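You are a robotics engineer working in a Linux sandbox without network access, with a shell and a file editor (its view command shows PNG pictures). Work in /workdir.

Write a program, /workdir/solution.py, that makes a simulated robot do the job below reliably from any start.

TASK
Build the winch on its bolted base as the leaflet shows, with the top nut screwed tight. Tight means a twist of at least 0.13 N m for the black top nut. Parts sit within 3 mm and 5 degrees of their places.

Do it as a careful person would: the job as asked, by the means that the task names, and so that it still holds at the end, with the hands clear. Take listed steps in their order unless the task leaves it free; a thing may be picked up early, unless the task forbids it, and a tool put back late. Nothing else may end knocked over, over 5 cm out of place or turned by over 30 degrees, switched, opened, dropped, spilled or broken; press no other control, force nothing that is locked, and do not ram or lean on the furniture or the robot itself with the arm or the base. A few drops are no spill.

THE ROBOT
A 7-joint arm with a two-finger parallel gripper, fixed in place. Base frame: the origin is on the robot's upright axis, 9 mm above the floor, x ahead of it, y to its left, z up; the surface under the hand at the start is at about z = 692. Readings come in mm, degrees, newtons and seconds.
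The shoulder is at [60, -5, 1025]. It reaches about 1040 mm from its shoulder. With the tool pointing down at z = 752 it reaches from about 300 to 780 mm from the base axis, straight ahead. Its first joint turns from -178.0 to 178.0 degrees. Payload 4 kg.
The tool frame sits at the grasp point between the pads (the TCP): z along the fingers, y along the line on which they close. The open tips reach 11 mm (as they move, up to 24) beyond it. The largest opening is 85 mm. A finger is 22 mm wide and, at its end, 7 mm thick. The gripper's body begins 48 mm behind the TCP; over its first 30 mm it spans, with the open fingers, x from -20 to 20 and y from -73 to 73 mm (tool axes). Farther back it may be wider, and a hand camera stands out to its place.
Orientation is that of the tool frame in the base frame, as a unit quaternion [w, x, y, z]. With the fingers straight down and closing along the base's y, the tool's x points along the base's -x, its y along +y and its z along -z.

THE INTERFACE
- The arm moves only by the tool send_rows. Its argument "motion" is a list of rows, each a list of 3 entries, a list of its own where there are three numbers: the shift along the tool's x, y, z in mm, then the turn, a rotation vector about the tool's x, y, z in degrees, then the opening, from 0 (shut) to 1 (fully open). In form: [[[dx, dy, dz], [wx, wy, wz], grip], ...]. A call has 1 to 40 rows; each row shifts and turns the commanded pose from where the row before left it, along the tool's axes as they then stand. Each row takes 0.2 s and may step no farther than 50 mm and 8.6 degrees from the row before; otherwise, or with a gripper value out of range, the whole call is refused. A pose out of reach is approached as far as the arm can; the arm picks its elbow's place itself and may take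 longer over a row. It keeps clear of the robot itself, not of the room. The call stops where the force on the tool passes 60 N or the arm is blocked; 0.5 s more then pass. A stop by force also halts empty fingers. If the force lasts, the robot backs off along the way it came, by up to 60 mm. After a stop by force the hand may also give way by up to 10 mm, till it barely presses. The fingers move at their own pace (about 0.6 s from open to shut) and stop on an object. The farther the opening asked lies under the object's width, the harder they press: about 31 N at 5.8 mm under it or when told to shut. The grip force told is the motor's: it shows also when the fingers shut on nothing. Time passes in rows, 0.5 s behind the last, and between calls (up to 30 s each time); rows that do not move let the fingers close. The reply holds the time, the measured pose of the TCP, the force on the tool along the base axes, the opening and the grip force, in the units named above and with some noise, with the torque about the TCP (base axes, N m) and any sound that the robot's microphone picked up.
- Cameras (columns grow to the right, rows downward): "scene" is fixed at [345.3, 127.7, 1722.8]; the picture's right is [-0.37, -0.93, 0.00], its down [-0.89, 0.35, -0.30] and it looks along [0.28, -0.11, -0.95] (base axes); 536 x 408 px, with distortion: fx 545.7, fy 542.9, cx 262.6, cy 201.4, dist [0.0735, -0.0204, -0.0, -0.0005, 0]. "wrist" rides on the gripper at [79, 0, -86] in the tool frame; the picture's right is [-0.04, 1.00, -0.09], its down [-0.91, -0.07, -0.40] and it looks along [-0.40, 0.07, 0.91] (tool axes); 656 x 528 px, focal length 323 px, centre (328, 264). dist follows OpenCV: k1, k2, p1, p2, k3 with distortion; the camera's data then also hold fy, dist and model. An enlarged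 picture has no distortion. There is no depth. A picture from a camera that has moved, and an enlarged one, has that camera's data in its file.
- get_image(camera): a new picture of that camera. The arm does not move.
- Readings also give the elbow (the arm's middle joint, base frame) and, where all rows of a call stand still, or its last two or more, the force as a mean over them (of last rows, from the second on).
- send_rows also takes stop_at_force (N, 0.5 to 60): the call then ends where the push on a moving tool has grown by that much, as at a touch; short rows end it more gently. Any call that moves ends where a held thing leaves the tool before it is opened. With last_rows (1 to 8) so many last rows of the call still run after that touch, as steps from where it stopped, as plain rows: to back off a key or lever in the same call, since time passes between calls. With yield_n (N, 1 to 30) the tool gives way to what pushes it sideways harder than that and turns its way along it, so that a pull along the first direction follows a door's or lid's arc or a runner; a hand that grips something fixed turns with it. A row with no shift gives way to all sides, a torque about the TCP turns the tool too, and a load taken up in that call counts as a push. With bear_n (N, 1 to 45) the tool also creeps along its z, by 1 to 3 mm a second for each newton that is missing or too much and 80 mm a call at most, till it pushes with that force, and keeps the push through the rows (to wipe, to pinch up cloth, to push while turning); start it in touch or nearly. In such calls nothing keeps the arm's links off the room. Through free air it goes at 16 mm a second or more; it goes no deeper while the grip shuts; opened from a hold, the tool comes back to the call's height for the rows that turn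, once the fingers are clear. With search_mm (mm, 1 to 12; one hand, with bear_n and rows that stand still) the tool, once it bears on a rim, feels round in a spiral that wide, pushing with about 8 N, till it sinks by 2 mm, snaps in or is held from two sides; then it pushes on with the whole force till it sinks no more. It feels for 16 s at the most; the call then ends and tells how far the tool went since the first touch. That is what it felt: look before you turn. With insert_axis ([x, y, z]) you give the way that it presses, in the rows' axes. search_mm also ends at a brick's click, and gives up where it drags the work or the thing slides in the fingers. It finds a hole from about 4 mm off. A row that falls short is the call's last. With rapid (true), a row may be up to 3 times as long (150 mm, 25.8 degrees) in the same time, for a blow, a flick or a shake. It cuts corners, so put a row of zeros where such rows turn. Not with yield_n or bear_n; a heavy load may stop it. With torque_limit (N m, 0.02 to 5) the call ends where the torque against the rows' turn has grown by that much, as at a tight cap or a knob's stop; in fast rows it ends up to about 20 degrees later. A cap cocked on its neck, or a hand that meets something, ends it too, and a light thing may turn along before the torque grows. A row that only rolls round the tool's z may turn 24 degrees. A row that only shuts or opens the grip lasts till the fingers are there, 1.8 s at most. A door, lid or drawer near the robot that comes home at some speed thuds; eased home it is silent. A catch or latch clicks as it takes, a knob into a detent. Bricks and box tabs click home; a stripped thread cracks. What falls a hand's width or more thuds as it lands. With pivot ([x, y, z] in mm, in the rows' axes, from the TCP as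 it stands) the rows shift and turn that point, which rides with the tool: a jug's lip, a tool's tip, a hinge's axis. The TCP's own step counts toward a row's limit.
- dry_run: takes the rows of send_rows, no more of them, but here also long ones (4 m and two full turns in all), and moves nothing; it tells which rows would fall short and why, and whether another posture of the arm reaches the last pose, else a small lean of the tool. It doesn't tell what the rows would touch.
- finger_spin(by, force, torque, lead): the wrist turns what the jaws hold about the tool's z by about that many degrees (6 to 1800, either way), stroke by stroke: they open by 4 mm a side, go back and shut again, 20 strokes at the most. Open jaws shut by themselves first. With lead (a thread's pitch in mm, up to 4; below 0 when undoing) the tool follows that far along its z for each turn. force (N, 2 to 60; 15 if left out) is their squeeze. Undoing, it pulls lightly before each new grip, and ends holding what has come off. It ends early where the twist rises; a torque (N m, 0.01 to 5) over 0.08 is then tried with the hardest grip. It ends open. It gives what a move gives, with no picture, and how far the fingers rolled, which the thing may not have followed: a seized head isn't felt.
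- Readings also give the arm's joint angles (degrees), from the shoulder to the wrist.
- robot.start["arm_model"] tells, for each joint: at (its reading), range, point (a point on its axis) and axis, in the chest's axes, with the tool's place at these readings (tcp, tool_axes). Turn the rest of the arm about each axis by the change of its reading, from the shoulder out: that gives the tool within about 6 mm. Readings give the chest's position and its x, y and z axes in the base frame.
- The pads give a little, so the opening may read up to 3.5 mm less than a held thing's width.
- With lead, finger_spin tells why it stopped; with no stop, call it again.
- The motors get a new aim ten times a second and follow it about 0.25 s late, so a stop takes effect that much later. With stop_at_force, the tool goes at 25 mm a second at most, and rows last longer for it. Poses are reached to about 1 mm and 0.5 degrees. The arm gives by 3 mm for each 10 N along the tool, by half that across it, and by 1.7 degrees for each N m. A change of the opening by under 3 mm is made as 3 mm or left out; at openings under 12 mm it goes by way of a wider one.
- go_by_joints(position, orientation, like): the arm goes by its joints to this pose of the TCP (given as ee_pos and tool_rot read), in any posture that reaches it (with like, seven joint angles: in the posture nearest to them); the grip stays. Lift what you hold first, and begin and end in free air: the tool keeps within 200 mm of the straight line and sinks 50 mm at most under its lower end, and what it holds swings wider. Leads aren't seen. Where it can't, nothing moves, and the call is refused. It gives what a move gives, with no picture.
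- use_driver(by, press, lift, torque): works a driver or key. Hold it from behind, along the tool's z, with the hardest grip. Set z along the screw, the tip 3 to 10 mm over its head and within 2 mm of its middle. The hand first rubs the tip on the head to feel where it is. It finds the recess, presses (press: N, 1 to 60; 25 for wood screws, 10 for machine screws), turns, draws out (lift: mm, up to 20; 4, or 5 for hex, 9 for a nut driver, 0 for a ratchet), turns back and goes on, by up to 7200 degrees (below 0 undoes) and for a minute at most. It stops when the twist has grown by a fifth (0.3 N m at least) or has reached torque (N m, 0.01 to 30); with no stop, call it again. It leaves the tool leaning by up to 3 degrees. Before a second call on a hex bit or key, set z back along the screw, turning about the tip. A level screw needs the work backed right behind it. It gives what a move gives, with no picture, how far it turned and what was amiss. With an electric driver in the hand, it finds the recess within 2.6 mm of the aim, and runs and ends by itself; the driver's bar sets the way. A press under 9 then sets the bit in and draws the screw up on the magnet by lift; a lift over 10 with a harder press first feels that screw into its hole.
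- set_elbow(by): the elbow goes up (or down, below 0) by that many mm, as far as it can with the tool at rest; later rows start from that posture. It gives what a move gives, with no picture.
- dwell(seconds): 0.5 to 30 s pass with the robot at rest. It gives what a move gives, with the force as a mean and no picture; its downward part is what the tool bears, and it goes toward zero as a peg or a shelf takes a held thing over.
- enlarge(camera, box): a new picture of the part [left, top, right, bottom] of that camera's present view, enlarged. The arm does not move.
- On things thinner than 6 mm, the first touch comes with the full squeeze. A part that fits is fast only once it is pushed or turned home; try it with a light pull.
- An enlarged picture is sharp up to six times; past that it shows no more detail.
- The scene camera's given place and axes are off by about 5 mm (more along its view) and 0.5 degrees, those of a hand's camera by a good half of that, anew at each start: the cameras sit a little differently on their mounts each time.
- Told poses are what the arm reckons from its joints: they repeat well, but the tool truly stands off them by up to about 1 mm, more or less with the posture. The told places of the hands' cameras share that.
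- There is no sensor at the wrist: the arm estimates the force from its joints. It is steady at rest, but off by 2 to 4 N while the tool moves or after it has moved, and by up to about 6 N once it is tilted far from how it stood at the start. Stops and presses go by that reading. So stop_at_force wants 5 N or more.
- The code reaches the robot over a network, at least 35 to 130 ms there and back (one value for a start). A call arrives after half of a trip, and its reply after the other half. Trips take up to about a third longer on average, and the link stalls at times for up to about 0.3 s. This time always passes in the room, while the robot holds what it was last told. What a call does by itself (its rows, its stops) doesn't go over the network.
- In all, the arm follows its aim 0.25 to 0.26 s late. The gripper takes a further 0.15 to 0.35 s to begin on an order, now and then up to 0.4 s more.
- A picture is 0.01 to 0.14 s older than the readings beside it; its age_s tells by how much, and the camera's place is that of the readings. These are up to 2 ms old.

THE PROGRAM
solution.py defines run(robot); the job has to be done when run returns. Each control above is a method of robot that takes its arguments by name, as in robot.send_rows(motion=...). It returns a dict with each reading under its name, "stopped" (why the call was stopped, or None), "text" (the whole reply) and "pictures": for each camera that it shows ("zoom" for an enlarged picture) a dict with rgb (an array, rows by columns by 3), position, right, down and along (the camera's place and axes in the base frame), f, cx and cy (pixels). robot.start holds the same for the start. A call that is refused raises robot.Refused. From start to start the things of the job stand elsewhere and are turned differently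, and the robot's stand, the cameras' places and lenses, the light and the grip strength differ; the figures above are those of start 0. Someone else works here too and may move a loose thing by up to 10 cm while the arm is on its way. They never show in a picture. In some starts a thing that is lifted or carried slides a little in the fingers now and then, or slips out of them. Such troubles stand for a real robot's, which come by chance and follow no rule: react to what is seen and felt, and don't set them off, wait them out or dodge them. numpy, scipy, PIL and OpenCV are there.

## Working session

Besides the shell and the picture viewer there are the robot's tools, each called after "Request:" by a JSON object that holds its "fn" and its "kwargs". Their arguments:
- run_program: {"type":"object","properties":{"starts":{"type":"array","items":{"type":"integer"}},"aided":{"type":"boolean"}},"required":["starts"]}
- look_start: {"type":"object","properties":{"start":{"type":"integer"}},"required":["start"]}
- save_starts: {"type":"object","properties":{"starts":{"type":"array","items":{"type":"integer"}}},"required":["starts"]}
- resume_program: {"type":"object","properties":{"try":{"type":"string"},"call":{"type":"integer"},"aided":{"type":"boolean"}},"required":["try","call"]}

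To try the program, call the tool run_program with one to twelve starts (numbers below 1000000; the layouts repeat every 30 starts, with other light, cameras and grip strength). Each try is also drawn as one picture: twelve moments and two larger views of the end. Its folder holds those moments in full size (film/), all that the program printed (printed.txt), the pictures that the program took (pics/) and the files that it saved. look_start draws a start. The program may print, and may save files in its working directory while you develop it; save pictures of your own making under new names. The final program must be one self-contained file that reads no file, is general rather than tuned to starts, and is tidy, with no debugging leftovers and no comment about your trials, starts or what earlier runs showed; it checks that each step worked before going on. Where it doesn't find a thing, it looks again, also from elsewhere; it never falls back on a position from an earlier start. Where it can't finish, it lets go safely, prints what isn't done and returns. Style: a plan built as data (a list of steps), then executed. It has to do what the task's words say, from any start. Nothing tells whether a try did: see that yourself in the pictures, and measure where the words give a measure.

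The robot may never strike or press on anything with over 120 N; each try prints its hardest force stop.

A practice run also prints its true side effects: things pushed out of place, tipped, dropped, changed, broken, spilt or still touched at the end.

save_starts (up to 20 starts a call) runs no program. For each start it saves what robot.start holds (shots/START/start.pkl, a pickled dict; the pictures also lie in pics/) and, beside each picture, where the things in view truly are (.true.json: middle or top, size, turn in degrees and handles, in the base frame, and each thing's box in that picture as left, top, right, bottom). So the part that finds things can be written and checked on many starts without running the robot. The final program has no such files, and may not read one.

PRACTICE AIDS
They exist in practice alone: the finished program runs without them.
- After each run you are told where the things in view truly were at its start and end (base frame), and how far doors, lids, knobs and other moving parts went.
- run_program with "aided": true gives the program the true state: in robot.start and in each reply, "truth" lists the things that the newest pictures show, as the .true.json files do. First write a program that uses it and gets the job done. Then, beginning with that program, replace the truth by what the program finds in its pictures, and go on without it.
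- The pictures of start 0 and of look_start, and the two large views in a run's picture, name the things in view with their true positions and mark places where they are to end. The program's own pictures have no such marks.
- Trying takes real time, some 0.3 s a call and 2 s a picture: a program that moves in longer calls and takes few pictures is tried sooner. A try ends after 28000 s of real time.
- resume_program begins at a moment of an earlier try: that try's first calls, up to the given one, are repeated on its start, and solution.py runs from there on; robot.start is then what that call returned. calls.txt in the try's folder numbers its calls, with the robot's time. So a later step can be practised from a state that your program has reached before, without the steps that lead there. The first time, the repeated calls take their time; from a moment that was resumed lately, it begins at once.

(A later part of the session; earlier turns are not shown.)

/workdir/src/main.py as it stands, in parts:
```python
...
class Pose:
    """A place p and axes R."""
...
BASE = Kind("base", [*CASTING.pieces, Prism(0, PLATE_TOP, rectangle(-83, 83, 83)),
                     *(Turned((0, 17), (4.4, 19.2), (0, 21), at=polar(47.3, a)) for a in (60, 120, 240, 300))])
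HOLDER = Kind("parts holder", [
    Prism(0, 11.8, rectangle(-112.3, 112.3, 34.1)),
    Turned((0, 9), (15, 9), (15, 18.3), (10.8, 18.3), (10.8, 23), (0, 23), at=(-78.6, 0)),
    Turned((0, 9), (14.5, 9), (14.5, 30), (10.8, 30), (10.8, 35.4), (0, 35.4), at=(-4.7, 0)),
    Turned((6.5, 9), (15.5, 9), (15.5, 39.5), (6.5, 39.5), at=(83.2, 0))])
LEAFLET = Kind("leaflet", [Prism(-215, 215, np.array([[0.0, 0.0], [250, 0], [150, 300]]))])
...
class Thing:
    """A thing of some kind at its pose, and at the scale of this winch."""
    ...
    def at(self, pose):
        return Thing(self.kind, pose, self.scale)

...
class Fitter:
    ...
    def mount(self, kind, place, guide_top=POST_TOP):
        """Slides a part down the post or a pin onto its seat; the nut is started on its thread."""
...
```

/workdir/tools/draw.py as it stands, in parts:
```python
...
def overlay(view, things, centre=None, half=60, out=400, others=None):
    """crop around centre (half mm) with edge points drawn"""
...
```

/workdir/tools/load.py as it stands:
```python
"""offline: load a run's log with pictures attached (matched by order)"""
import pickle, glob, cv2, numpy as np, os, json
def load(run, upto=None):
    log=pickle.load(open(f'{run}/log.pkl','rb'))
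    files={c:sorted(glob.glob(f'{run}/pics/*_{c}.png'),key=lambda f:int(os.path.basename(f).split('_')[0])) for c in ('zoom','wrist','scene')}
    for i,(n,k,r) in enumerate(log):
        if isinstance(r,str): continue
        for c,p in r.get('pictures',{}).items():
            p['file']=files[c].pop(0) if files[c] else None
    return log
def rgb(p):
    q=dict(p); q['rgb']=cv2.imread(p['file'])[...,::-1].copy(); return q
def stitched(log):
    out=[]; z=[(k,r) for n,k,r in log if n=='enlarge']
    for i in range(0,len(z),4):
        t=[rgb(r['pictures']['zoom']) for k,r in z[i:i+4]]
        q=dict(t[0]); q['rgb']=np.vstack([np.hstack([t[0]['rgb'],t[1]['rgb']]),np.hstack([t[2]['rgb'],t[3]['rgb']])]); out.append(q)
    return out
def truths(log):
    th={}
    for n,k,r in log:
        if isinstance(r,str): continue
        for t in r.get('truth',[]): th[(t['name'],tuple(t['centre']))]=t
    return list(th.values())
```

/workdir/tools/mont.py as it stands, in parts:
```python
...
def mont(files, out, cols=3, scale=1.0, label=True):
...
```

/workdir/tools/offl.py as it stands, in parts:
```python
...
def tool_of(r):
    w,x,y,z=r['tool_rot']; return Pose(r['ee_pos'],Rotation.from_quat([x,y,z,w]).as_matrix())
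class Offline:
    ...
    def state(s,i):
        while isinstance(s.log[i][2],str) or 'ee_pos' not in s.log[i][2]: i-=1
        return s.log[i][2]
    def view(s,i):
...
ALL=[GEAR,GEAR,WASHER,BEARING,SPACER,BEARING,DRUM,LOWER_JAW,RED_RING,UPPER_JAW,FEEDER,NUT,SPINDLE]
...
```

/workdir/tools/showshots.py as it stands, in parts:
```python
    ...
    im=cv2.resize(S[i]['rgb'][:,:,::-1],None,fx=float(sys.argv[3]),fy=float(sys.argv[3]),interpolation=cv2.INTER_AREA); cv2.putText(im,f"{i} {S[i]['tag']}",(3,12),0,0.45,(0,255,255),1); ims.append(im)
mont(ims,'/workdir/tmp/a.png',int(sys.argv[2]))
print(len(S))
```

```bash
cd /workdir && cat src/parts/35_find.py; cat tools/calls.py tools/offl.py; ls runs/015_start4 runs/015_start4/film
```

```text
# ---------------------------------------------------------------- finding the things

class Chart:
    """The table round a place as the views show it from above, in square cells."""
    CELL, COUNT = 3.0, 480

    def __init__(self, middle, views, bare_before=False):
        self.origin = middle - np.array([1, 1, 0]) * self.CELL * self.COUNT / 2
        self.views = views
        bare, seen = (next(self.shares(colour, [0])) > 0 for colour in ("table", "any"))
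        table = ndimage.binary_opening(bare | bare_before & ~seen, iterations=2)
        patches, _ = ndimage.label(table)
        self.table = patches == np.bincount(patches[table], minlength=2).argmax()
        self.extent = self.hull(np.argwhere(self.table))
        self.open_ground = ndimage.binary_fill_holes(ndimage.binary_closing(self.table, iterations=14))

    def hull(self, cells):
        corners = cv2.convexHull(cells[:, ::-1].astype(np.int32))
        return cv2.fillConvexPoly(np.zeros(self.table.shape, np.uint8), corners, 1) > 0

    def cells(self, points):
        return np.clip(np.rint((points - self.origin)[..., :2] / self.CELL), 0, self.COUNT - 1).astype(int)

    def places(self, mask, height=0.0):
        return raised(np.argwhere(mask) * self.CELL, height) + self.origin

    def shares(self, colour, heights, but=()):
        """At each height, the share of the views that see this colour above each cell, these things aside."""
        marks = [(1 - view.fingers) << (view.colours[colour] & ~view.cover(but)) for view in self.views]
        for height in heights:
            votes = np.zeros((2, self.COUNT, self.COUNT), np.float32)
            for view, mark in zip(self.views, marks):
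                lens = np.array([[view.focal, 0, view.centre[0]], [0, view.focal, view.centre[1]], [0, 0, 1]])
                plane = np.transpose([[0, self.CELL, 0], [self.CELL, 0, 0], self.origin + UP * height - view.camera.p])
                seen = cv2.warpPerspective(mark, lens @ view.camera.R.T @ plane, votes.shape[1:],
                                           flags=cv2.INTER_NEAREST | cv2.WARP_INVERSE_MAP)
                votes += [seen == 2, seen > 0]
            yield votes[0] / np.maximum(votes[1], 1)

    def footprint(self, things, margin):
        covered = np.any([self.hull(self.cells(thing.outline)) for thing in things], 0)
        return ndimage.distance_transform_edt(~covered) * self.CELL <= margin


class Clutter:
    """Whatever else stands on and round the table: the space through which no view sees bare table."""
    LAYER, TALLEST = 9.0, 270.0

    def __init__(self, chart, things):
        known = chart.footprint(things, 12)
        feet = ndimage.binary_opening(chart.extent & ~chart.table & ~known, iterations=2)
        heights, overhang = feet * self.LAYER, ndimage.distance_transform_edt(~feet) * chart.CELL < 20
        levels = np.arange(self.LAYER, self.TALLEST / 1.15, self.LAYER)
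        for level, bare in zip(levels, chart.shares("table", levels)):
            borne = ndimage.maximum_filter(heights, 3) > max(level - 30, 0)
            heights[overhang & borne & (bare == 0)] = level + self.LAYER
        heights *= 1.15
        heights[~chart.hull(np.vstack([np.argwhere(chart.table), chart.cells(SHOULDER)])) & ~known] = self.TALLEST
        block = int(self.LAYER / chart.CELL)
        heights = ndimage.maximum_filter(heights, block)[::block, ::block]
        free = heights[..., None] <= np.arange(0, 1.5 * self.TALLEST, self.LAYER)
        self.field = np.float32(ndimage.distance_transform_edt(free) - 0.5) * self.LAYER
        self.origin = chart.origin
        patches, count = ndimage.label(ndimage.binary_erosion(feet & chart.open_ground, iterations=4))
        self.feet = [chart.places(patches == patch + 1) for patch in range(count)]
        self.inner_table = chart.places(ndimage.binary_erosion(chart.open_ground, iterations=30))[::23]

    def distance(self, points):
        cells = np.moveaxis((points - self.origin) / self.LAYER, -1, 0)
        return ndimage.map_coordinates(self.field, cells, order=1, mode="nearest")

    def has_moved(self, view):
        """Whether the view shows bare table where something stood."""
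        return any((view.shows(foot) & view.look_up(view.colours["table"], foot)).mean() > 0.8
                   for foot in self.feet if len(foot) > 40)


def upright(place, yaw=0.0):
    return Pose(place, turn([0, 0, yaw]))


def find_base(views, levels):
    """The base, with its x along the pins to the robot's right; its disc is sought at these levels."""
    (pixel, _), view = max(((view.widest_wood(), view) for view in views), key=lambda patch: patch[0][1])
    around = grid(steps(24, 4), steps(24, 4), [-DISC_TOP])
    shifts = np.concatenate([view.hit(pixel, level) + around for level in levels])
    disc = best_match([Thing(DISC, Pose([0, 0, 0]), (s, s, 1)) for s in np.arange(0.78, 1.26, 0.03)], shifts, views, 5)
    nearby = grid(steps(4, 2), steps(4, 2), steps(6, 3))
    right = azimuth(disc.pose.p) - 90
    base = best_match([Thing(BASE, upright(disc.pose.p, right + yaw), disc.scale) for yaw in steps(45, 3)],
                      nearby, views, 4)
    post = best_match([Thing(POST, base.pose.shifted(UP * DISC_TOP * (1 - s)), base.scale * [1, 1, s])
                       for s in np.arange(0.78, 1.36, 0.03)], nearby * [1, 1, 0], views, 4)
    base = fit(Thing(BASE, base.pose.at_height(post.pose.p[2]), post.scale), views,
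               slack(yaw=3, scale=0.05, mount=1), reaches=(5, 3, 2, 1.2))
    turns = [base.at(upright(base.pose.p, right + (base.pose.yaw + by - right + 90) % 180 - 90)) for by in (0, 90)]
    return best_match(turns, np.zeros((1, 3)), views, 2)


def find_leaflet(views, base):
    """The leaflet, which leans behind the base and whose rim is lighter than the table beside it."""
    def rim(inward, sides):
        foot = [[0.5 * inward, inward, z] for z in steps(150, 10)]
        return foot + [[x, 2 * x, side * (215 - inward)] for x in range(3, 70, 3) for side in sides]

    def contrast(leaflet, shifts, sides):
        inside, outside, beyond = (leaflet.place(rim(inward, sides)) + shifts[:, None] for inward in (2, -2, -8))
        count = 0
        for view in views:
            paper, *table = (view.look_up(view.rgb[..., 0], points) for points in (inside, outside, beyond))
            bare = view.look_up(view.colours["table"], beyond)
            count += (view.shows(beyond) * (paper > 1.2 * np.maximum(*table)) * (1 + bare)).sum(1)
        return count

    turned = [Thing(LEAFLET, Pose(base.pose.p, turn([0, 0, base.pose.yaw + 90 + yaw]) @ turn([90, 0, 0])), (1, 1, 1))
              for yaw in steps(12, 0.5)]
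    card = best_of(turned, np.outer(np.arange(140, 320), base.pose.R[:, 1]), partial(contrast, sides=()))
    sized = [Thing(LEAFLET, card.pose, scale) for scale in grid([1], np.arange(0.86, 1.2, 0.04), np.arange(0.84, 1.2, 0.01))]
    return best_of(sized, np.outer(steps(100, 2), card.pose.R[:, 2]), partial(contrast, sides=(-1, 1)))


def find_holder(chart, base):
    wood = (next(chart.shares("wood", [PLATE_TOP])) > 0.5) & chart.extent & ~chart.footprint([base], 6)
    wood = ndimage.binary_opening(ndimage.binary_fill_holes(wood), iterations=5)
    patches, count = ndimage.label(wood)
    found = []
    for patch in np.argsort(-np.bincount(patches[wood], minlength=1))[:min(count, 3)]:
        places = chart.places(patches == patch)
        along = heading(np.linalg.eigh(np.cov(places[:, :2].T))[1][:, 1])
        variants = [Thing(HOLDER, upright(places.mean(0), along + end + yaw), base.scale)
                    for end in (0, 180) for yaw in steps(8, 2)]
        shifts = grid(steps(48, 3), steps(12, 3), [0]) @ turn([0, 0, along]).T
        holder = fit(best_match(variants, shifts, chart.views, 3), chart.views, slack((5, 5, 0), yaw=3))
        found.append((support(holder, chart.views), holder))
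    share, holder = max(found, key=lambda entry: entry[0], default=(0.0, None))
    return holder if share > 0.2 else None


def attitudes(kind, odd):
    """The ways a part usually lies, or the odd ones: propped on something, toppled or upside down."""
    def every(yaw_step, *pitches):
        return [turn([0, 0, yaw]) @ turn([0, pitch, 0]) for yaw in range(0, 360, yaw_step) for pitch in pitches]

    if kind is FEEDER:
        return every(12, 0, -34, 180) if odd else every(12, -18)
    if kind is SPINDLE and odd:
        return every(10, 85)
    if odd:
        return every(45, 12, 26) + every(360, 180) * (kind in (DRUM, LOWER_JAW, UPPER_JAW))
    return [turn([0, 0, yaw]) for yaw in ((0, 5.6, 11.2, 16.9) if kind is GEAR else (0,))]


def loose_slack(kind):
    return slack(lean=15, yaw=10 if kind in (GEAR, FEEDER) else 0)


def likely_tops(kind, chart, scale, known, odd):
    """Where the colours allow the top of such a part, in clusters, the likeliest first."""
    radius, face = kind.face[0] * scale[0] / chart.CELL, kind.face[1] * scale[2]
    ring = np.float32(np.abs(np.hypot(*np.meshgrid(steps(radius + 1, 1), steps(radius + 1, 1))) - radius) < 0.6)
    greys = ("dark", "bright")
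    alike = [thing for thing in known if thing.kind.colour in (greys if kind.colour in greys else (kind.colour,))]
    heights = np.arange(0 if odd else face, face + 36, 3)
    odds = np.array([cv2.filter2D(share, -1, ring / ring.sum()) * chart.open_ground
                     for share in chart.shares(kind.colour, heights, alike)])
    likely = odds > (0.2 if odd else 0.3)
    clusters, count = ndimage.label(ndimage.binary_dilation(likely.any(0), iterations=2))
    ranks = np.argsort(ndimage.maximum(odds.max(0), clusters, np.arange(count + 1))[1:])[::-1] + 1
    return [np.vstack([chart.places(layer & (clusters == cluster), height) for layer, height in zip(likely, heights)])
            for cluster in ranks[:4 if odd else 12]]


def merit(thing, views, others):
    """How surely the views show this part at its pose."""
    return support(thing, views, others) * min(1.0, 0.4 + colour_share(thing, thing.kind.colour, views, others))


def views_of(thing, views, others):
    return [view for view in views if view.shows(thing.face(), others).mean() > 0.7]


def is_gone(thing, views, others):
    views = views_of(thing, views, others)
    return bool(views) and support(thing, views, others, play=2.0) < 0.25


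def sightings(kind, chart, scale, known, odd):
    """The likeliest parts of this kind among what the known things leave unexplained, each with its merit."""
    variants = [Thing(kind, Pose(-axes[:, 2] * kind.face[1] * scale[2], axes), scale) for axes in attitudes(kind, odd)]
    peaks = []
    for tops in likely_tops(kind, chart, scale, known, odd):
        scores = np.array([match(variant, tops, chart.views, 3) for variant in variants])
        for _ in range(2):
            variant, top = np.unravel_index(scores.argmax(), scores.shape)
            peaks.append((scores.max(), variants[variant].at(variants[variant].pose.shifted(tops[top]))))
            scores[:, length((tops - tops[top])[:, :2]) < 20] = 0
    for score, thing in sorted(peaks, key=lambda peak: -peak[0])[:5]:
        if score > 0.08:
            thing = fit(thing, chart.views, loose_slack(kind), reaches=(3, 2, 1.2))
            if len(views_of(thing, chart.views, known)) >= 2:
                yield merit(thing, chart.views, known), thing


def may_rest(thing, table, others):
    """Whether the part lies on the table or on one of the other things, and is inside none of them."""
    height = thing.bounds[0][2] - table
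    propped = min(other.distance(thing.outline).min() for other in others) < 3
    steady = thing.kind is FEEDER or abs((thing.pose.lean + 45) % 90 - 45) < 10
    inside = any(np.median(other.distance(thing.face(-1.5))) < 2.5 for other in others if other.kind.grip)
    return height > -3 and not inside and (propped or steady and height < 3)


def find_parts(kinds, chart, scale, known, odd):
    """As many of these parts as the views show; the surest sightings are settled first."""
    missing, found, seen = list(kinds), [], []
    rounds = [(False, (False,), 0.6), (False, (True,), 0.55), (True, (False, True) if odd else (), 0.45)]
    for oddly, feeder, least_merit in rounds:
        for kind in {kind.name: kind for kind in missing if (kind is FEEDER) in feeder}.values():
            seen += sightings(kind, chart, scale, known + found, oddly)
        for value, thing in sorted(seen, key=lambda entry: -entry[0]):
            if value > least_merit and thing.kind in missing and may_rest(thing, chart.origin[2], known + found):
                missing.remove(thing.kind)
                found.append(thing)
    find_parts.seen = seen  #DBG
    return found


def best_fit(plain, odd, views, freedom, others=(), least=0.4):
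    """The best fit that keeps the lean of a plain start, unless a free one is clearly better; None if all are poor."""
    kept = [fit(start, views, freedom * (slack((0, 0, 0), lean=1) == 0), others) for start in plain]
    free = [fit(start, views, freedom, others) for start in kept[:1] + odd]
    shares = np.array([support(thing, views, others, play=0.4) for thing in kept + free])
    best = np.argmax(shares + [0.13 * (thing in kept) for thing in kept + free])
    dbg("  fit", (kept + free)[best].kind.name[-12:], shares.round(2), best, (kept + free)[best].pose.p.round(1).tolist(), "lean %.1f" % (kept + free)[best].pose.lean)  #DBG
    return (kept + free)[best] if shares[best] > least else None


def pivoted(part, spin):
    return part.at(Pose(part.top, spin) @ part.pose.shifted(-part.top))


def fit_loose(part, views, others):
    """The loose part near where it is thought to be; None if the views don't show it."""
    starts = [part, best_match([part], grid(steps(10, 1), steps(10, 1), steps(4, 2)), views, 2, others)]
    level = [pivoted(start, swing(start.pose.R[:, 2], UP)) for start in starts if part.pose.lean < 10]
    return best_fit(level, starts[bool(level):], views, loose_slack(part.kind), others)


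def fit_on_guide(seat, mouth, views, others):
    """The part on its seat or anywhere above it, up to the height mouth; None if the views don't show it."""
    spins = steps(10, 5) if seat.kind is GEAR else steps(180, 6) if seat.kind is FEEDER else [0]
    variants = [seat.at(seat.pose @ upright([0, 0, 0], spin)) for spin in spins]
    starts = [best_match(variants, np.outer(heights, UP), views, 2, others)
              for heights in ([0], np.arange(0, mouth + 3 - seat.pose.p[2]))]
    return best_fit(starts, starts[1:], views, loose_slack(seat.kind) / 4, others, least=0.45)


def centred(pose):
    """A part's pose in the tool frame once the pads have squared it between them."""
    axis = pose.R[:, 2]
    return Pose(pose.p * [1, 0, 1], swing(axis, axis * [1, 0, 1]) @ pose.R)


def fit_held(part, view):
    """The part as it sits in the fingers, where it may have slid or swung; None if the view doesn't show it."""
    slides = grid(steps(10, 0.7), [0], steps(10, 0.7)) @ view.tool.R.T
    swings = [pivoted(part, turn(view.tool.R[:, 1] * angle)) for angle in steps(24, 4)]
    slid, swung = (best_match(variants, slides, [view], 1.5) for variants in ([part], swings))
    return best_fit([part, slid], [swung], [view], loose_slack(part.kind) / 3, least=0.3)
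import sys; sys.path[:0]=['/workdir/tools']
from offl import *
log=pickle.load(open(f'/workdir/runs/{sys.argv[1]}/log.pkl','rb')); a,b=int(sys.argv[2]),int(sys.argv[3]); aim=tool_of(log[0][2])
np.set_printoptions(precision=1)
for i,(n,k,r) in enumerate(log[:b+1]):
    if isinstance(r,str) or n in('enlarge','get_image','start'): continue
    t=tool_of(r); s=aim
    if n=='send_rows':
        for d,w,g in k['motion']: aim=aim@Pose(d,turn(w))
        if r['stopped'] and "row's line" in r['stopped']: l=unit(aim.p-s.p); aim=Pose(s.p+l*(l@(t.p-s.p)),s.R)
        elif r['stopped']: aim=t
    elif n=='go_by_joints': w,x,y,z=k['orientation']; aim=Pose(k['position'],Rotation.from_quat([x,y,z,w]).as_matrix())
    if i>=a and (len(sys.argv)<5 or n!='send_rows'): print(i,n[:5],len(k.get('motion',[])) or round(k.get('by',0)),t.p,'miss',t.p-aim.p,turn_vector(t.R@aim.R.T),'q',np.int32(r['joint angles']),'F',r['contact_force'],r['finger_gap'],'REACH' if 'out of reach' in r['text'] else '',(r['stopped'] or '')[:int(__import__('os').environ.get('W',20))])
    if n=='set_elbow' or length(t.p-aim.p)>8 or length(turn_vector(t.R@aim.R.T))>3: aim=t
import sys,time; sys.path[:0]=['/workdir/tools','/workdir/src']
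from load import *; from draw import *; from mont import mont
from main import *
import main
np.set_printoptions(suppress=True,linewidth=170,precision=2)
def tool_of(r):
    w,x,y,z=r['tool_rot']; return Pose(r['ee_pos'],Rotation.from_quat([x,y,z,w]).as_matrix())
class Offline:
    def __init__(s,run):
        s.log=load(run if '/' in run else 'runs/'+run); s.mount=Pose([0,0,0]); s.palette=None
        s.sharp=[i for i,(n,k,r) in enumerate(s.log) if n=='enlarge' and k['box']==[0,0,328,264] and i+3<len(s.log) and s.log[i+3][0]=='enlarge']
        tiles={i+j for i in s.sharp for j in range(4)}
        s.close=[i for i,(n,k,r) in enumerate(s.log) if n=='enlarge' and i not in tiles]
        s.wide=[i for i,(n,k,r) in enumerate(s.log) if n=='get_image']
    def state(s,i):
        while isinstance(s.log[i][2],str) or 'ee_pos' not in s.log[i][2]: i-=1
        return s.log[i][2]
    def view(s,i):
        r=s.state(i); pic=lambda j:rgb(list(s.log[j][2]['pictures'].values())[0])
        if i in s.sharp:
            ps=[pic(i+j) for j in range(4)]
            a,b,c,d=(p['rgb'] for p in ps); p={**ps[0],'rgb':joined(joined(a,b,1),joined(c,d,1),0)}
        else: p=pic(i)
        v=View(p,s.mount,tool_of(r),r['finger_gap'])
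        if i not in s.close:
            if s.palette is None and s.sharp and i!=s.sharp[0]: s.view(s.sharp[0])
            s.palette=v.name_colours(s.palette)
        return v
    def views(s,idx): return [s.view(i) for i in idx]
def calibrated(run):
    "offline, survey views, base (cached)"
    o=Offline(run); vs=o.views(o.sharp[:5]); f=f'/workdir/tmp/cal_{run}.pkl'
    if not os.path.exists(f):
        base=find_base(vs,o.log[0][2]['ee_pos'][2]-np.arange(200,430,4)); cv=o.views(o.close[:15]); c=Thing(CASTING,base.pose,base.scale)
        c=best_match([c], grid(steps(3, 1.5), steps(3, 1.5), steps(9, 1.5)), cv, 3)
        c=fit(c, cv, slack(yaw=3, scale=0.03, mount=1), reaches=(5, 3, 1.5, 0.7, 0.4)); pickle.dump((o.mount,c.pose,c.scale),open(f,'wb'))
    m,p,sc=pickle.load(open(f,'rb')); o.mount.p,o.mount.R=m.p,m.R
    return o,vs,Thing(BASE,p,sc)
ALL=[GEAR,GEAR,WASHER,BEARING,SPACER,BEARING,DRUM,LOWER_JAW,RED_RING,UPPER_JAW,FEEDER,NUT,SPINDLE]
short=lambda k:k.name.split()[-2 if 'jaw' in k.name or 'arm' in k.name else -1][:4]
def true_things(s):
    th={}
    for c in ('scene','wrist'):
        for t in json.load(open(f'/workdir/shots/{s}/pics/000_{c}.true.json'))['things']: th[(t['name'],tuple(t['centre']))]=t
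    return list(th.values())
runs/015_start4:
calls.txt
film
film.png
log.pkl
pics
printed.txt
solution.py

runs/015_start4/film:
00_0s.png
01_26s.png
02_82s.png
03_149s.png
04_192s.png
05_249s.png
06_315s.png
07_395s.png
08_492s.png
09_643s.png
10_801s.png
11_980s.png
```

```bash
cd /workdir && export OMP_NUM_THREADS=1 OPENBLAS_NUM_THREADS=1 && W=40 timeout 100 python3 tools/calls.py 015_start4 333 382 | cut -c1-230
```

```text
334 send_ 12 [482.6 -62.8 810.9] miss [-0.9  0.4  1. ] [ 0.2  0.  -0.3] q [  -9   29   -4  126 -137   -8  126] F [2.4, 0.8, 1.5] 52.0  
336 send_ 10 [ 441.3 -196.4  809.4] miss [-1.1  0.7  0.1] [ 0.2  0.1 -0. ] q [ -43   31  -18  126 -137   -8  150] F [1.0, 0.9, 0.3] 52.0  
339 send_ 1 [ 441.3 -196.3  809.4] miss [-1.1  0.8  0.1] [ 0.2  0.1 -0. ] q [ -43   31  -18  126 -137   -8  150] F [1.1, 0.9, 0.2] 52.0  
340 send_ 15 [ 512.8 -140.1  757. ] miss [-0.9  0.6  0.2] [ 0.1 -0.1 -0.2] q [ -32   60  -40   83 -134  -70  167] F [1.8, -1.6, 0.9] 52.0  
341 set_e 200 [ 512.9 -140.1  757. ] miss [-0.8  0.6  0.2] [-0.   0.1 -0.2] q [ -28   57  -31   83 -142  -66  173] F [1.7, -1.7, -1.1] 52.0 REACH 
342 send_ 3 [ 512.2 -140.   753.7] miss [-0.3 -0.2  0.2] [-0.1 -0.2 -0.2] q [ -28   57  -32   83 -141  -66  172] F [0.6, -0.2, -0.6] 52.0  
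343 send_ 3 [ 513.1 -139.3  750.5] miss [ 0.3  0.3 -0.2] [-0.1  0.1  0.1] q [ -29   59  -34   83 -139  -67  171] F [1.5, -1.5, 0.3] 52.0  
345 send_ 8 [ 512.2 -141.9  729.1] miss [-0.3 -0.1 -0.1] [-0.1  0.4 -0.1] q [ -31   62  -37   83 -135  -67  168] F [1.9, -0.2, 0.2] 52.0  
346 send_ 1 [ 512.3 -142.   729.4] miss [-0.2 -0.2  0.2] [-0.1  0.4 -0.1] q [ -31   62  -37   83 -135  -67  168] F [1.9, -0.1, 0.0] 36.3  
347 send_ 6 [ 512.5 -142.2  748.6] miss [ 0.1 -0.4 -0.6] [-0.1  0.1 -0.1] q [ -32   61  -39   83 -134  -69  168] F [1.4, 1.0, -1.1] 36.3  
348 send_ 19 [575.5 -16.  813.5] miss [ -26.1 -149.7  -35. ] [ -8.6   1.5 -39.8] q [ -29   87 -102   83  -89 -111  175] F [0.5, 0.4, 0.2] 36.3 REACH 
349 send_ 23 [531.4 315.9 746. ] miss [-0.6 -0.1  0.7] [0.2 0.1 0.3] q [  15   83  -73   50 -112  -98  146] F [0.3, 1.0, -1.7] 36.3  
350 set_e 200 [531.  316.4 745.8] miss [-1.   0.4  0.5] [0.2 0.1 0.3] q [  29   68  -15   51 -163  -80  166] F [0.2, -0.6, -0.1] 36.3 REACH 
352 send_ 4 [532.7 316.  741. ] miss [ 0.1 -0.9 -0.6] [-0.1 -0.1 -0.1] q [  28   68  -18   50 -160  -80  165] F [0.3, 0.3, 0.1] 36.3  
353 send_ 3 [532.3 317.4 740.1] miss [-0.1 -0.3  0.3] [-0.2 -0.3 -0.3] q [  28   69  -20   50 -158  -81  164] F [0.8, 0.2, 0.1] 36.3  
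354 send_ 7 [533.  317.7 729.7] miss [0.4 0.4 2.4] [-0.1 -0.2 -0.4] q [  25   72  -30   50 -150  -82  161] F [-0.4, -0.4, 2.8] 36.3  
355 send_ 1 [532.9 316.7 727.5] miss [ 0.3 -0.6  0.2] [-0.1 -0.2  0. ] q [  25   72  -29   50 -149  -82  161] F [-0.2, 0.9, 0.1] 52.4  
356 send_ 6 [532.2 318.9 750.8] miss [ 0.4  0.2 -0.4] [-0.1 -0.2  0. ] q [  22   72  -38   49 -143  -86  158] F [2.1, 0.4, -0.5] 52.0  
357 send_ 1 [532.2 318.8 750.7] miss [ 0.4  0.1 -0.5] [-0.1 -0.2  0. ] q [  22   72  -38   49 -143  -86  158] F [2.0, 0.4, -0.3] 58.4  
358 send_ 13 [532.2 318.3 971.2] miss [-0.2 -0.1  0.2] [-0.1 -0.2  0. ] q [  26   60  -41   31 -145 -113  164] F [-0.2, 1.2, 0.0] 58.4  
359 send_ 12 [451.9 344.8 811.8] miss [0.6 0.1 0.5] [-0.4 -0.1 -0.1] q [   9   49  -53  107 -105  -43  108] F [1.1, -0.9, 0.9] 58.4  
360 set_e 200 [452.  344.2 811.4] miss [ 0.7 -0.5  0.1] [-0.3 -0.1 -0.2] q [  28   38  -21  108 -134  -23  129] F [1.0, -0.4, 1.9] 58.4 REACH 
362 send_ 10 [529.5 228.4 810.9] miss [ 0.2  0.4 -0.4] [ 0.3 -0.1  0.1] q [   3   40  -30  108 -134  -22  148] F [0.2, 0.8, 1.9] 58.4  
363 set_e 200 [529.5 228.5 810.9] miss [ 0.2  0.5 -0.4] [ 0.3 -0.1  0.1] q [   7   39  -24  108 -143  -20  156] F [0.4, 0.3, 1.9] 58.4 REACH 
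366 send_ 1 [529.5 228.5 810.8] miss [ 0.   0.  -0.1] [0. 0. 0.] q [   7   39  -24  108 -143  -20  156] F [0.5, 0.3, 1.9] 52.4  
367 send_ 12 [531.8 318.5 756.5] miss [-0.4  0.  -0.3] [ 0.2  0.  -0.1] q [  22   69  -37   53 -144  -83  157] F [1.2, 0.1, -0.3] 52.4  
368 set_e 200 [532.1 318.9 757. ] miss [-0.1  0.4  0.2] [ 0.2  0.  -0.1] q [  30   65  -13   53 -165  -78  168] F [1.4, 0.6, -0.8] 52.4 REACH 
369 send_ 3 [531.7 318.6 752.4] miss [-0.5  0.1 -0.8] [-0.4  0.1 -0.1] q [  30   66  -13   52 -165  -79  167] F [1.2, -0.4, -0.5] 52.4  
370 send_ 3 [532.4 317.8 751.2] miss [-0.3 -0.5 -0.3] [-0.4  0.1 -0.1] q [  29   66  -15   53 -163  -78  166] F [1.3, 0.5, 0.1] 52.4  
372 send_ 8 [532.4 316.5 728.5] miss [-0.6 -0.9 -0.5] [-0.3  0.  -0.1] q [  25   70  -27   53 -151  -78  161] F [1.0, 1.0, 0.9] 52.4  
373 send_ 1 [532.5 316.5 728.8] miss [-0.5 -0.9 -0.2] [-0.3  0.  -0.1] q [  25   70  -27   53 -151  -78  161] F [0.9, 0.9, 1.0] 36.3  
374 send_ 6 [532.9 316.7 749.1] miss [0. 0. 0.] [0. 0. 0.] q [  22   70  -35   53 -145  -82  158] F [1.4, 0.4, -1.0] 25.3  stopped in row 5: the held thing left th
375 send_ 1 [532.8 316.9 749.1] miss [-0.1  0.2  0. ] [-0.  -0.  -0.1] q [  22   70  -35   53 -145  -82  158] F [1.4, 0.6, -1.4] 31.3  
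376 send_ 15 [533.3 316.6 991.8] miss [ 0.3 -0.1  0.1] [-0.  -0.  -0.1] q [  25   58  -44   31 -143 -113  164] F [0.8, 0.4, -0.9] 31.3  
377 send_ 13 [539.9 190.1 903.5] miss [0.1 0.4 0. ] [ 0.1  0.  -0.2] q [  -4   32  -41  103 -138  -39  135] F [0.8, 1.8, 2.1] 31.3  
378 set_e 200 [540.1 189.8 903.4] miss [ 0.3  0.1 -0.1] [ 0.1  0.  -0.2] q [   8   27  -20  104 -156  -33  150] F [0.8, 0.5, 1.5] 31.3 REACH 
380 send_ 10 [573.5  53.8 903.6] miss [0.1 0.1 0. ] [-0.1 -0.1 -0.1] q [ -26   33  -44  103 -142  -37  156] F [0.6, 0.5, 1.0] 31.3  
381 set_e 200 [573.5  53.9 903.6] miss [0.1 0.2 0. ] [ 0.  0. -0.] q [ -15   29  -28  104 -158  -33  170] F [0.7, -0.9, 1.4] 31.3 REACH 
```

View /workdir/runs/015_start4/film.png

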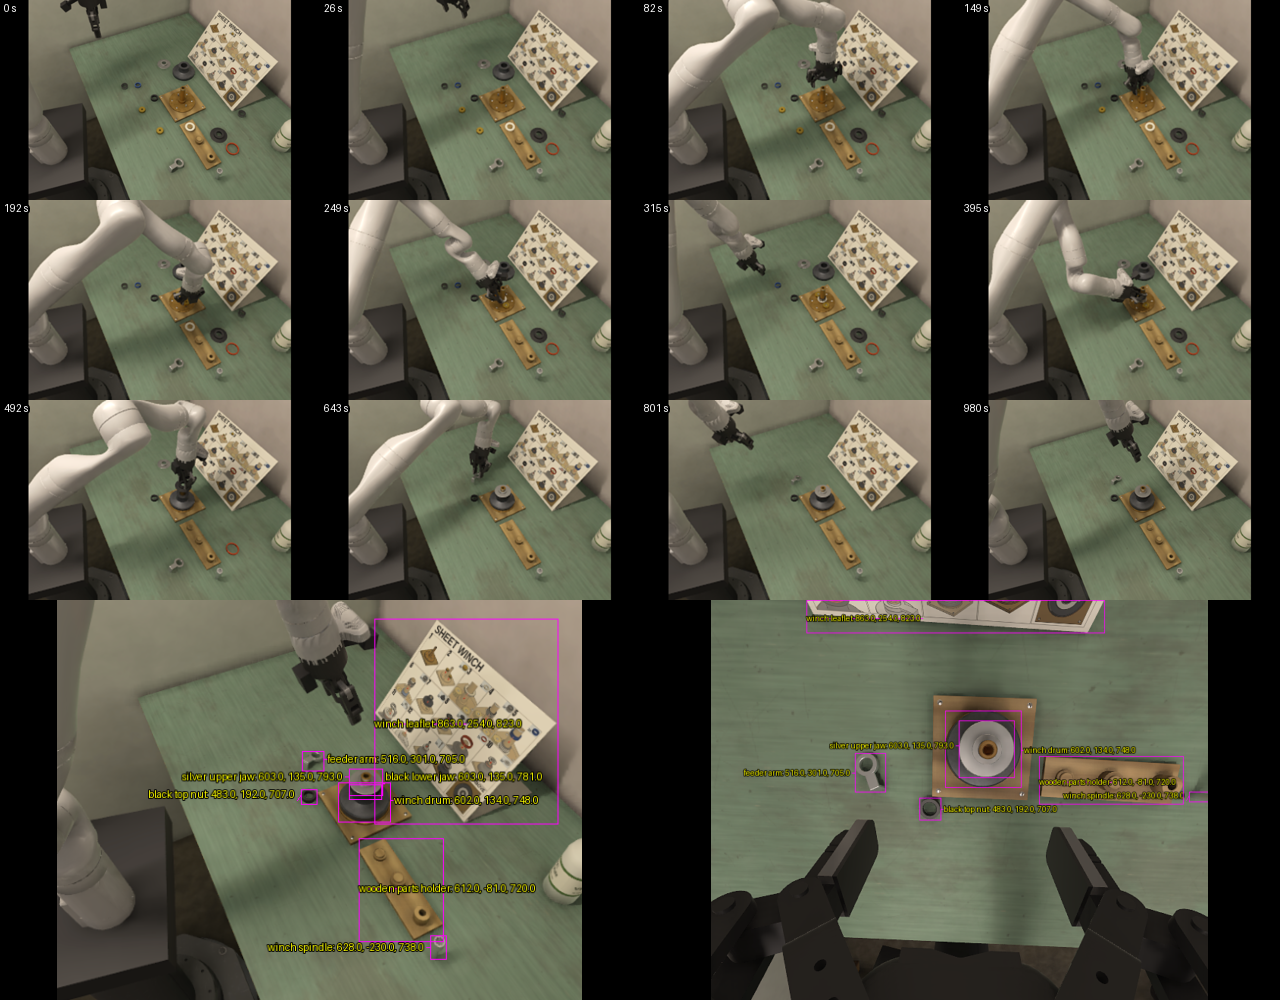

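```bash
cd /workdir && sed -n 1,75p runs/015_start3/printed.txt | cut -c1-200; cat tools/load.py tools/draw.py tools/mont.py
```

```text
  #0 === step 0 find the base and the parts attempt 0
  #33 stock 13 missing []
  #56 base [568.3 -20.5 846.4] [1.145 1.145 1.051] yaw -101.8
  #56 stock 13 missing []
  #56 === step 1 put a gear on the left pin attempt 0
  #61   fit brass gear [0.86 0.86 0.82 0.82] 0 [378.5, 57.3, 846.1] lean 0.0
  #61 pick brass gear cost 0.8 tilt 0 twist 1 spare 14
  #67   before [-0.37 -0.54  0.  ] support 0.97
  #73   fit brass gear [0.79 0.79 0.79 0.79] 0 [577.7, 21.9, 889.3] lean 0.3
  #73   held [0.6 0.2 0.1] [-0.  0. -0.]
  #76   lower [ 0.2  0.4 -0.7] [ 1.1 -1.7  2.2] gap -0.1 
  #82   fit brass gear [0.94 0.94 0.94 0.94] 0 [577.2, 21.6, 865.6] lean 0.0
  #82   seat [-0.4  0.1 -0.8] lean 0.0 yaw -3.3
  #82 === step 2 put a gear on the right pin attempt 0
  #87   fit brass gear [0.98 0.98 0.98 0.98] 0 [486.2, 167.0, 846.4] lean 0.0
  #87 pick brass gear cost 1.0 tilt -0 twist 6 spare 14
  #92   before [ 0.08 -0.01  0.  ] support 0.97
  #97   fit brass gear [0.13 0.15 0.2  0.21] 1 [561.9, -51.9, 901.3] lean 0.4
put a gear on the right pin: the brass gear can't be made out in the fingers
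  #99   fit brass gear [0.93 0.93 0.91 0.33] 0 [443.8, 200.8, 861.5] lean 0.3
  #99   held [-0.5  0.5 -0. ] [0.  0.  5.7]
  #102   lower [-0.  -0.4 -0.2] [-1.1  0.8  2.1] gap -1.8 
  #106 === step 2 put a gear on the right pin attempt 1
  #111   fit brass gear [0.98 0.98 0.98 0.98] 0 [444.8, 200.9, 846.8] lean 0.0
  #111 pick brass gear cost 1.2 tilt -0 twist -12 spare 14
  #116   before [0.53 0.11 0.  ] support 0.99
  #121   fit brass gear [0.14 0.19 0.1  0.24] 1 [563.0, -51.7, 894.1] lean 0.1
put a gear on the right pin: the brass gear can't be made out in the fingers
  #123   fit brass gear [0.9  0.9  0.89 0.89] 0 [444.8, 201.9, 861.7] lean 0.2
  #123   held [-0.2  0.1 -0.7] [-0.  -0.  -6.4]
  #126   lower [ 0.8  0.1 -0.5] [ 0.2 -0.3  0.3] gap -1.3 
  #130 === step 2 put a gear on the right pin attempt 2
  #135   fit brass gear [0.98 0.98 0.98 0.98] 0 [445.1, 202.3, 846.4] lean 0.0
  #135 pick brass gear cost 1.5 tilt 12 twist 17 spare 14
  #140   before [0.02 0.2  0.  ] support 0.94
  #145   fit brass gear [0.81 0.82 0.82 0.83] 1 [558.6, -62.0, 888.4] lean 0.4
  #145   held [-0.3  0.1 -0.3] [-0. -0. -0.]
  #148   lower [ 0.7 -0.2 -0.3] [-0.9 -0.7  0.9] gap -0.9 
  #154   fit brass gear [0.85 0.85 0.83 0.83] 0 [559.8, -62.0, 866.3] lean 0.0
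  #154   seat [-0.2  0.2 -0.1] lean 0.0 yaw 4.7
  #154 === step 3 put on the thrust washer attempt 0
  #159   fit hrust washer [0.9 0.9 0.9 0.9] 0 [454.9, -157.5, 865.5] lean 0.0
  #159 pick white thrust washer cost 2.4 tilt 35 twist 52 spare 14
  #164   before [ 0.36 -0.3   0.  ] support 0.92
  #168 ['stopped in row 13: the held thing left the tool; the commanded pose is now the measured one']
put on the thrust washer: the hand didn't arrive: stopped in row 13: the held thing left the tool; the commanded pose is now the measured one
  #170 === step 3 put on the thrust washer attempt 1
  #174   fit hrust washer [0.84 0.84 0.84 0.84] 0 [568.6, -20.7, 879.6] lean 0.0
  #174   seat [ 0.2  0.3 -0.7] lean 0.0 yaw -0.0
  #174 === step 4 put on the lower bearing attempt 0
  #207 stock 10 missing []
  #212   fit ller bearing [0.88 0.88 0.92 0.92] 0 [622.4, -268.6, 845.2] lean 0.0
  #212 pick roller bearing cost 1.2 tilt 35 twist -5 spare 14
  #217   before [ 0.31 -0.27  0.  ] support 0.84
  #222   fit ller bearing [0.88 0.87 0.87 0.89] 0 [567.8, -21.2, 979.8] lean 0.1
  #222   held [ 0.6  0.6 -0.7] [ 0.  0. -0.]
  #225   lower [-0.5  0.1 -1. ] [-1.3  0.  -1.7] gap -0.4 
  #232   fit ller bearing [0.92 0.92 0.73 0.89] 0 [567.8, -20.1, 883.3] lean 0.0
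  #232   seat [-0.2 -0.6 -0.5] lean 0.0 yaw -0.0
  #232 === step 5 put on the spacer attempt 0
  #237   fit blue spacer [0.94 0.94 0.94 0.94] 0 [430.9, 409.3, 845.6] lean 0.0
  #237 pick blue spacer cost 2.4 tilt 35 twist -3 spare 14
  #242   before [-0.13 -0.19  0.  ] support 0.99
  #247   fit blue spacer [0.99 0.99 0.96 0.96] 0 [570.4, -19.2, 980.4] lean 0.2
  #247   held [ 1.1  0.7 -0.1] [0. 0. 0.]
  #250   lower [ 0.3  0.3 -0.1] [-2.1  0.   3.2] gap -0.6 
  #256   fit blue spacer [0.81 0.81 0.78 0.79] 0 [568.2, -20.3, 898.8] lean 0.0
  #256   seat [-0.1 -0.1 -0.8] lean 0.0 yaw -0.0
  #256 === step 6 put on the upper bearing attempt 0
  #261   fit ller bearing [0.91 0.91 0.91 0.91] 0 [553.6, 110.6, 845.9] lean 0.0
  #261 pick roller bearing cost 1.0 tilt 25 twist 48 spare 14
  #266   before [0.16 0.03 0.  ] support 0.79
  #271   fit ller bearing [0.9  0.92 0.91 0.91] 1 [568.8, -20.4, 978.5] lean 0.5
  #271   held [-0.3  0.4 -0.2] [ 0. -0.  0.]
  #274   lower [ 0.6 -0.3 -0.4] [-2.   0.2  1.6] gap 0.0 
"""offline: load a run's log with pictures attached (matched by order)"""
import pickle, glob, cv2, numpy as np, os, json
def load(run, upto=None):
    log=pickle.load(open(f'{run}/log.pkl','rb'))
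    files={c:sorted(glob.glob(f'{run}/pics/*_{c}.png'),key=lambda f:int(os.path.basename(f).split('_')[0])) for c in ('zoom','wrist','scene')}
    for i,(n,k,r) in enumerate(log):
        if isinstance(r,str): continue
        for c,p in r.get('pictures',{}).items():
            p['file']=files[c].pop(0) if files[c] else None
    return log
def rgb(p):
    q=dict(p); q['rgb']=cv2.imread(p['file'])[...,::-1].copy(); return q
def stitched(log):
    out=[]; z=[(k,r) for n,k,r in log if n=='enlarge']
    for i in range(0,len(z),4):
        t=[rgb(r['pictures']['zoom']) for k,r in z[i:i+4]]
        q=dict(t[0]); q['rgb']=np.vstack([np.hstack([t[0]['rgb'],t[1]['rgb']]),np.hstack([t[2]['rgb'],t[3]['rgb']])]); out.append(q)
    return out
def truths(log):
    th={}
    for n,k,r in log:
        if isinstance(r,str): continue
        for t in r.get('truth',[]): th[(t['name'],tuple(t['centre']))]=t
    return list(th.values())
import cv2, numpy as np
def overlay(view, things, centre=None, half=60, out=400, others=None):
    """crop around centre (half mm) with edge points drawn"""
    im=view.rgb[...,::-1]
    if centre is None: k=out/im.shape[1]; o=np.zeros(2); size=(out,int(im.shape[0]*k))
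    else:
        c=view.project(np.array(centre,float)); h=half/view.pixel_size(np.array(centre,float)); k=out/(2*h); o=c-h; size=(out,out)
    im=cv2.warpAffine(np.ascontiguousarray(im),np.array([[k,0,-k*o[0]],[0,k,-k*o[1]]]),size,flags=cv2.INTER_CUBIC if k>1 else cv2.INTER_AREA)
    for t in things:
        P,n=view.edges_of(t,[x for x in (others if others is not None else things) if x is not t])
        if not len(P): continue
        px=view.project(t.place(P)); near=max(.35/view.pixel_size(t.pose.p),.75); w,st=view.crossings(px,n,near); hit=((st>3.5)&(np.abs(w)<near)).any(1)
        for u,h in zip((px-o)*k,hit):
            if np.abs(u).max()<5000: cv2.circle(im,(int(u[0]*16),int(u[1]*16)),10,(255,255,0) if h else (0,0,255),-1,cv2.LINE_AA,4)
    return im
import sys, cv2, numpy as np
def mont(files, out, cols=3, scale=1.0, label=True):
    ims=[]
    for f in files:
        im=cv2.imread(f) if isinstance(f,str) else f
        if scale!=1: im=cv2.resize(im,None,fx=scale,fy=scale,interpolation=cv2.INTER_AREA if scale<1 else cv2.INTER_CUBIC)
        im=im.copy()
        if label and isinstance(f,str): cv2.putText(im,'/'.join(f.split('/')[-3::2])[:-4],(3,12),0,0.4,(0,255,255),1)
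        ims.append(im)
    h=max(i.shape[0] for i in ims); w=max(i.shape[1] for i in ims)
    rows=(len(ims)+cols-1)//cols
    M=np.zeros((rows*h,cols*w,3),np.uint8)
    for k,i in enumerate(ims):
        r,c=divmod(k,cols); M[r*h:r*h+i.shape[0],c*w:c*w+i.shape[1]]=i
    cv2.imwrite(out,M)
if __name__=='__main__':
    mont(sys.argv[4:],sys.argv[1],int(sys.argv[2]),float(sys.argv[3]))
```

```bash
cd /workdir && export OMP_NUM_THREADS=1 OPENBLAS_NUM_THREADS=1 && cat > tools/show.py <<'EOF'
"""show.py RUN i j k ... : pictures of these calls with the bench's things drawn -> tmp/a.png"""
import sys; sys.path[:0]=['/workdir/tools']
from offl import *
KINDS={k.name:k for k in ALL+[BASE,HOLDER,LEAFLET]}
def th(t): return t and Thing(KINDS[t[0]],Pose(t[1],t[2]),t[3])
def snap(o,i):
    b=o.log[i][2]['bench']; o.mount.p,o.mount.R=b['mount']
    things=[th(t) for t in [b['base'],b['holder'],*b['loose'],*b['fitted']] if t]
    held=th(b['held']); held=held and held.at(tool_of(o.state(i))@held.pose)
    return things,held
if __name__=='__main__':
    ims=[]; o=None
    for a in sys.argv[1:]:
        if 'start' in a: o=Offline(a); continue
        plain=a.endswith('p'); i=int(a.rstrip('p')); things,held=snap(o,i); v=o.view(i)
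        im=overlay(v,[] if plain else things+([held] if held else []),out=int(os.environ.get('S',420))); cv2.putText(im,f"{i} {o.log[i][2]['by'][2]}",(3,12),0,0.45,(0,255,255),1); ims.append(im)
    mont(ims,'/workdir/tmp/a.png',int(os.environ.get('C',3)))
EOF
timeout 200 python3 tools/show.py 015_start3 97 121 145 015_start4 371 379p 382p && grep -n "q5\|REACH" /dev/null; for r in 014_start0 014_start2 015_start1 015_start3 015_start4 015_start5; do python3 - <<EOF
import pickle,numpy as np
log=pickle.load(open('runs/$r/log.pkl','rb'))
q=np.array([r['joint angles'] for n,k,r in log if not isinstance(r,str) and 'joint angles' in r])
print('$r','min',q.min(0).round(),'max',q.max(0).round())
EOF
done; python3 - <<EOF
import pickle
log=pickle.load(open('/workdir/runs/015_start4/log.pkl','rb'))
print(log[0][2]['arm_model'])
EOF
```

```text
014_start0 min [ -54.  -50.  -36.   39.  -40.  -35. -140.] max [164.  74. 153. 141.  42.  82.  99.]
014_start2 min [ -32.  -11.  -49.   39.  -26.  -39. -161.] max [ 60.  69.  40. 141.  46.  96.  96.]
015_start1 min [-157.  -12.  -55.   52.  -54.  -48. -137.] max [ -5.  69.  51. 141.  29.  94. 132.]
015_start3 min [ -45.  -12.  -59.   38.  -61.   -3. -154.] max [ 69.  56.  48. 134.  33. 100. 128.]
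015_start4 min [-126.   -9. -130.   30. -173. -114. -106.] max [ 70.  88.  68. 139.  46. 103. 175.]
015_start5 min [-63.  -2. -50.  21. -64. -42. -90.] max [ 57.  80.  40. 140.  64. 105. 129.]
{'at': [47.52, 13.34, -6.02, 92.15, 1.44, 74.6, 126.25], 'range': [[-175.0, 175.0], [-126.0, 126.0], [-175.0, 175.0], [2.0, 145.0], [-175.0, 175.0], [-117.0, 117.0], [-175.0, 175.0]], 'point': [[60.0, 0.0, -128.4], [64.0, -3.6, 0.0], [101.4, 27.9, 204.7], [129.1, 67.4, 409.6], [242.8, 233.3, 354.3], [303.0, 315.8, 326.2], [302.9, 315.8, 158.7]], 'axis': [[0.0, 0.0, 1.0], [-0.7375, 0.6754, 0.0], [-0.1558, -0.1701, -0.973], [-0.8023, 0.5965, 0.0242], [-0.57, -0.7775, 0.2658], [-0.8065, 0.5913, -0.0001], [0.0, 0.0002, 1.0]], 'slides': [False, False, False, False, False, False, False], 'tcp': [302.9, 315.8, 16.7], 'tool_axes': [[-1.0, -0.0001, 0.0], [-0.0001, 1.0, -0.0002], [0.0, -0.0002, -1.0]]}
```

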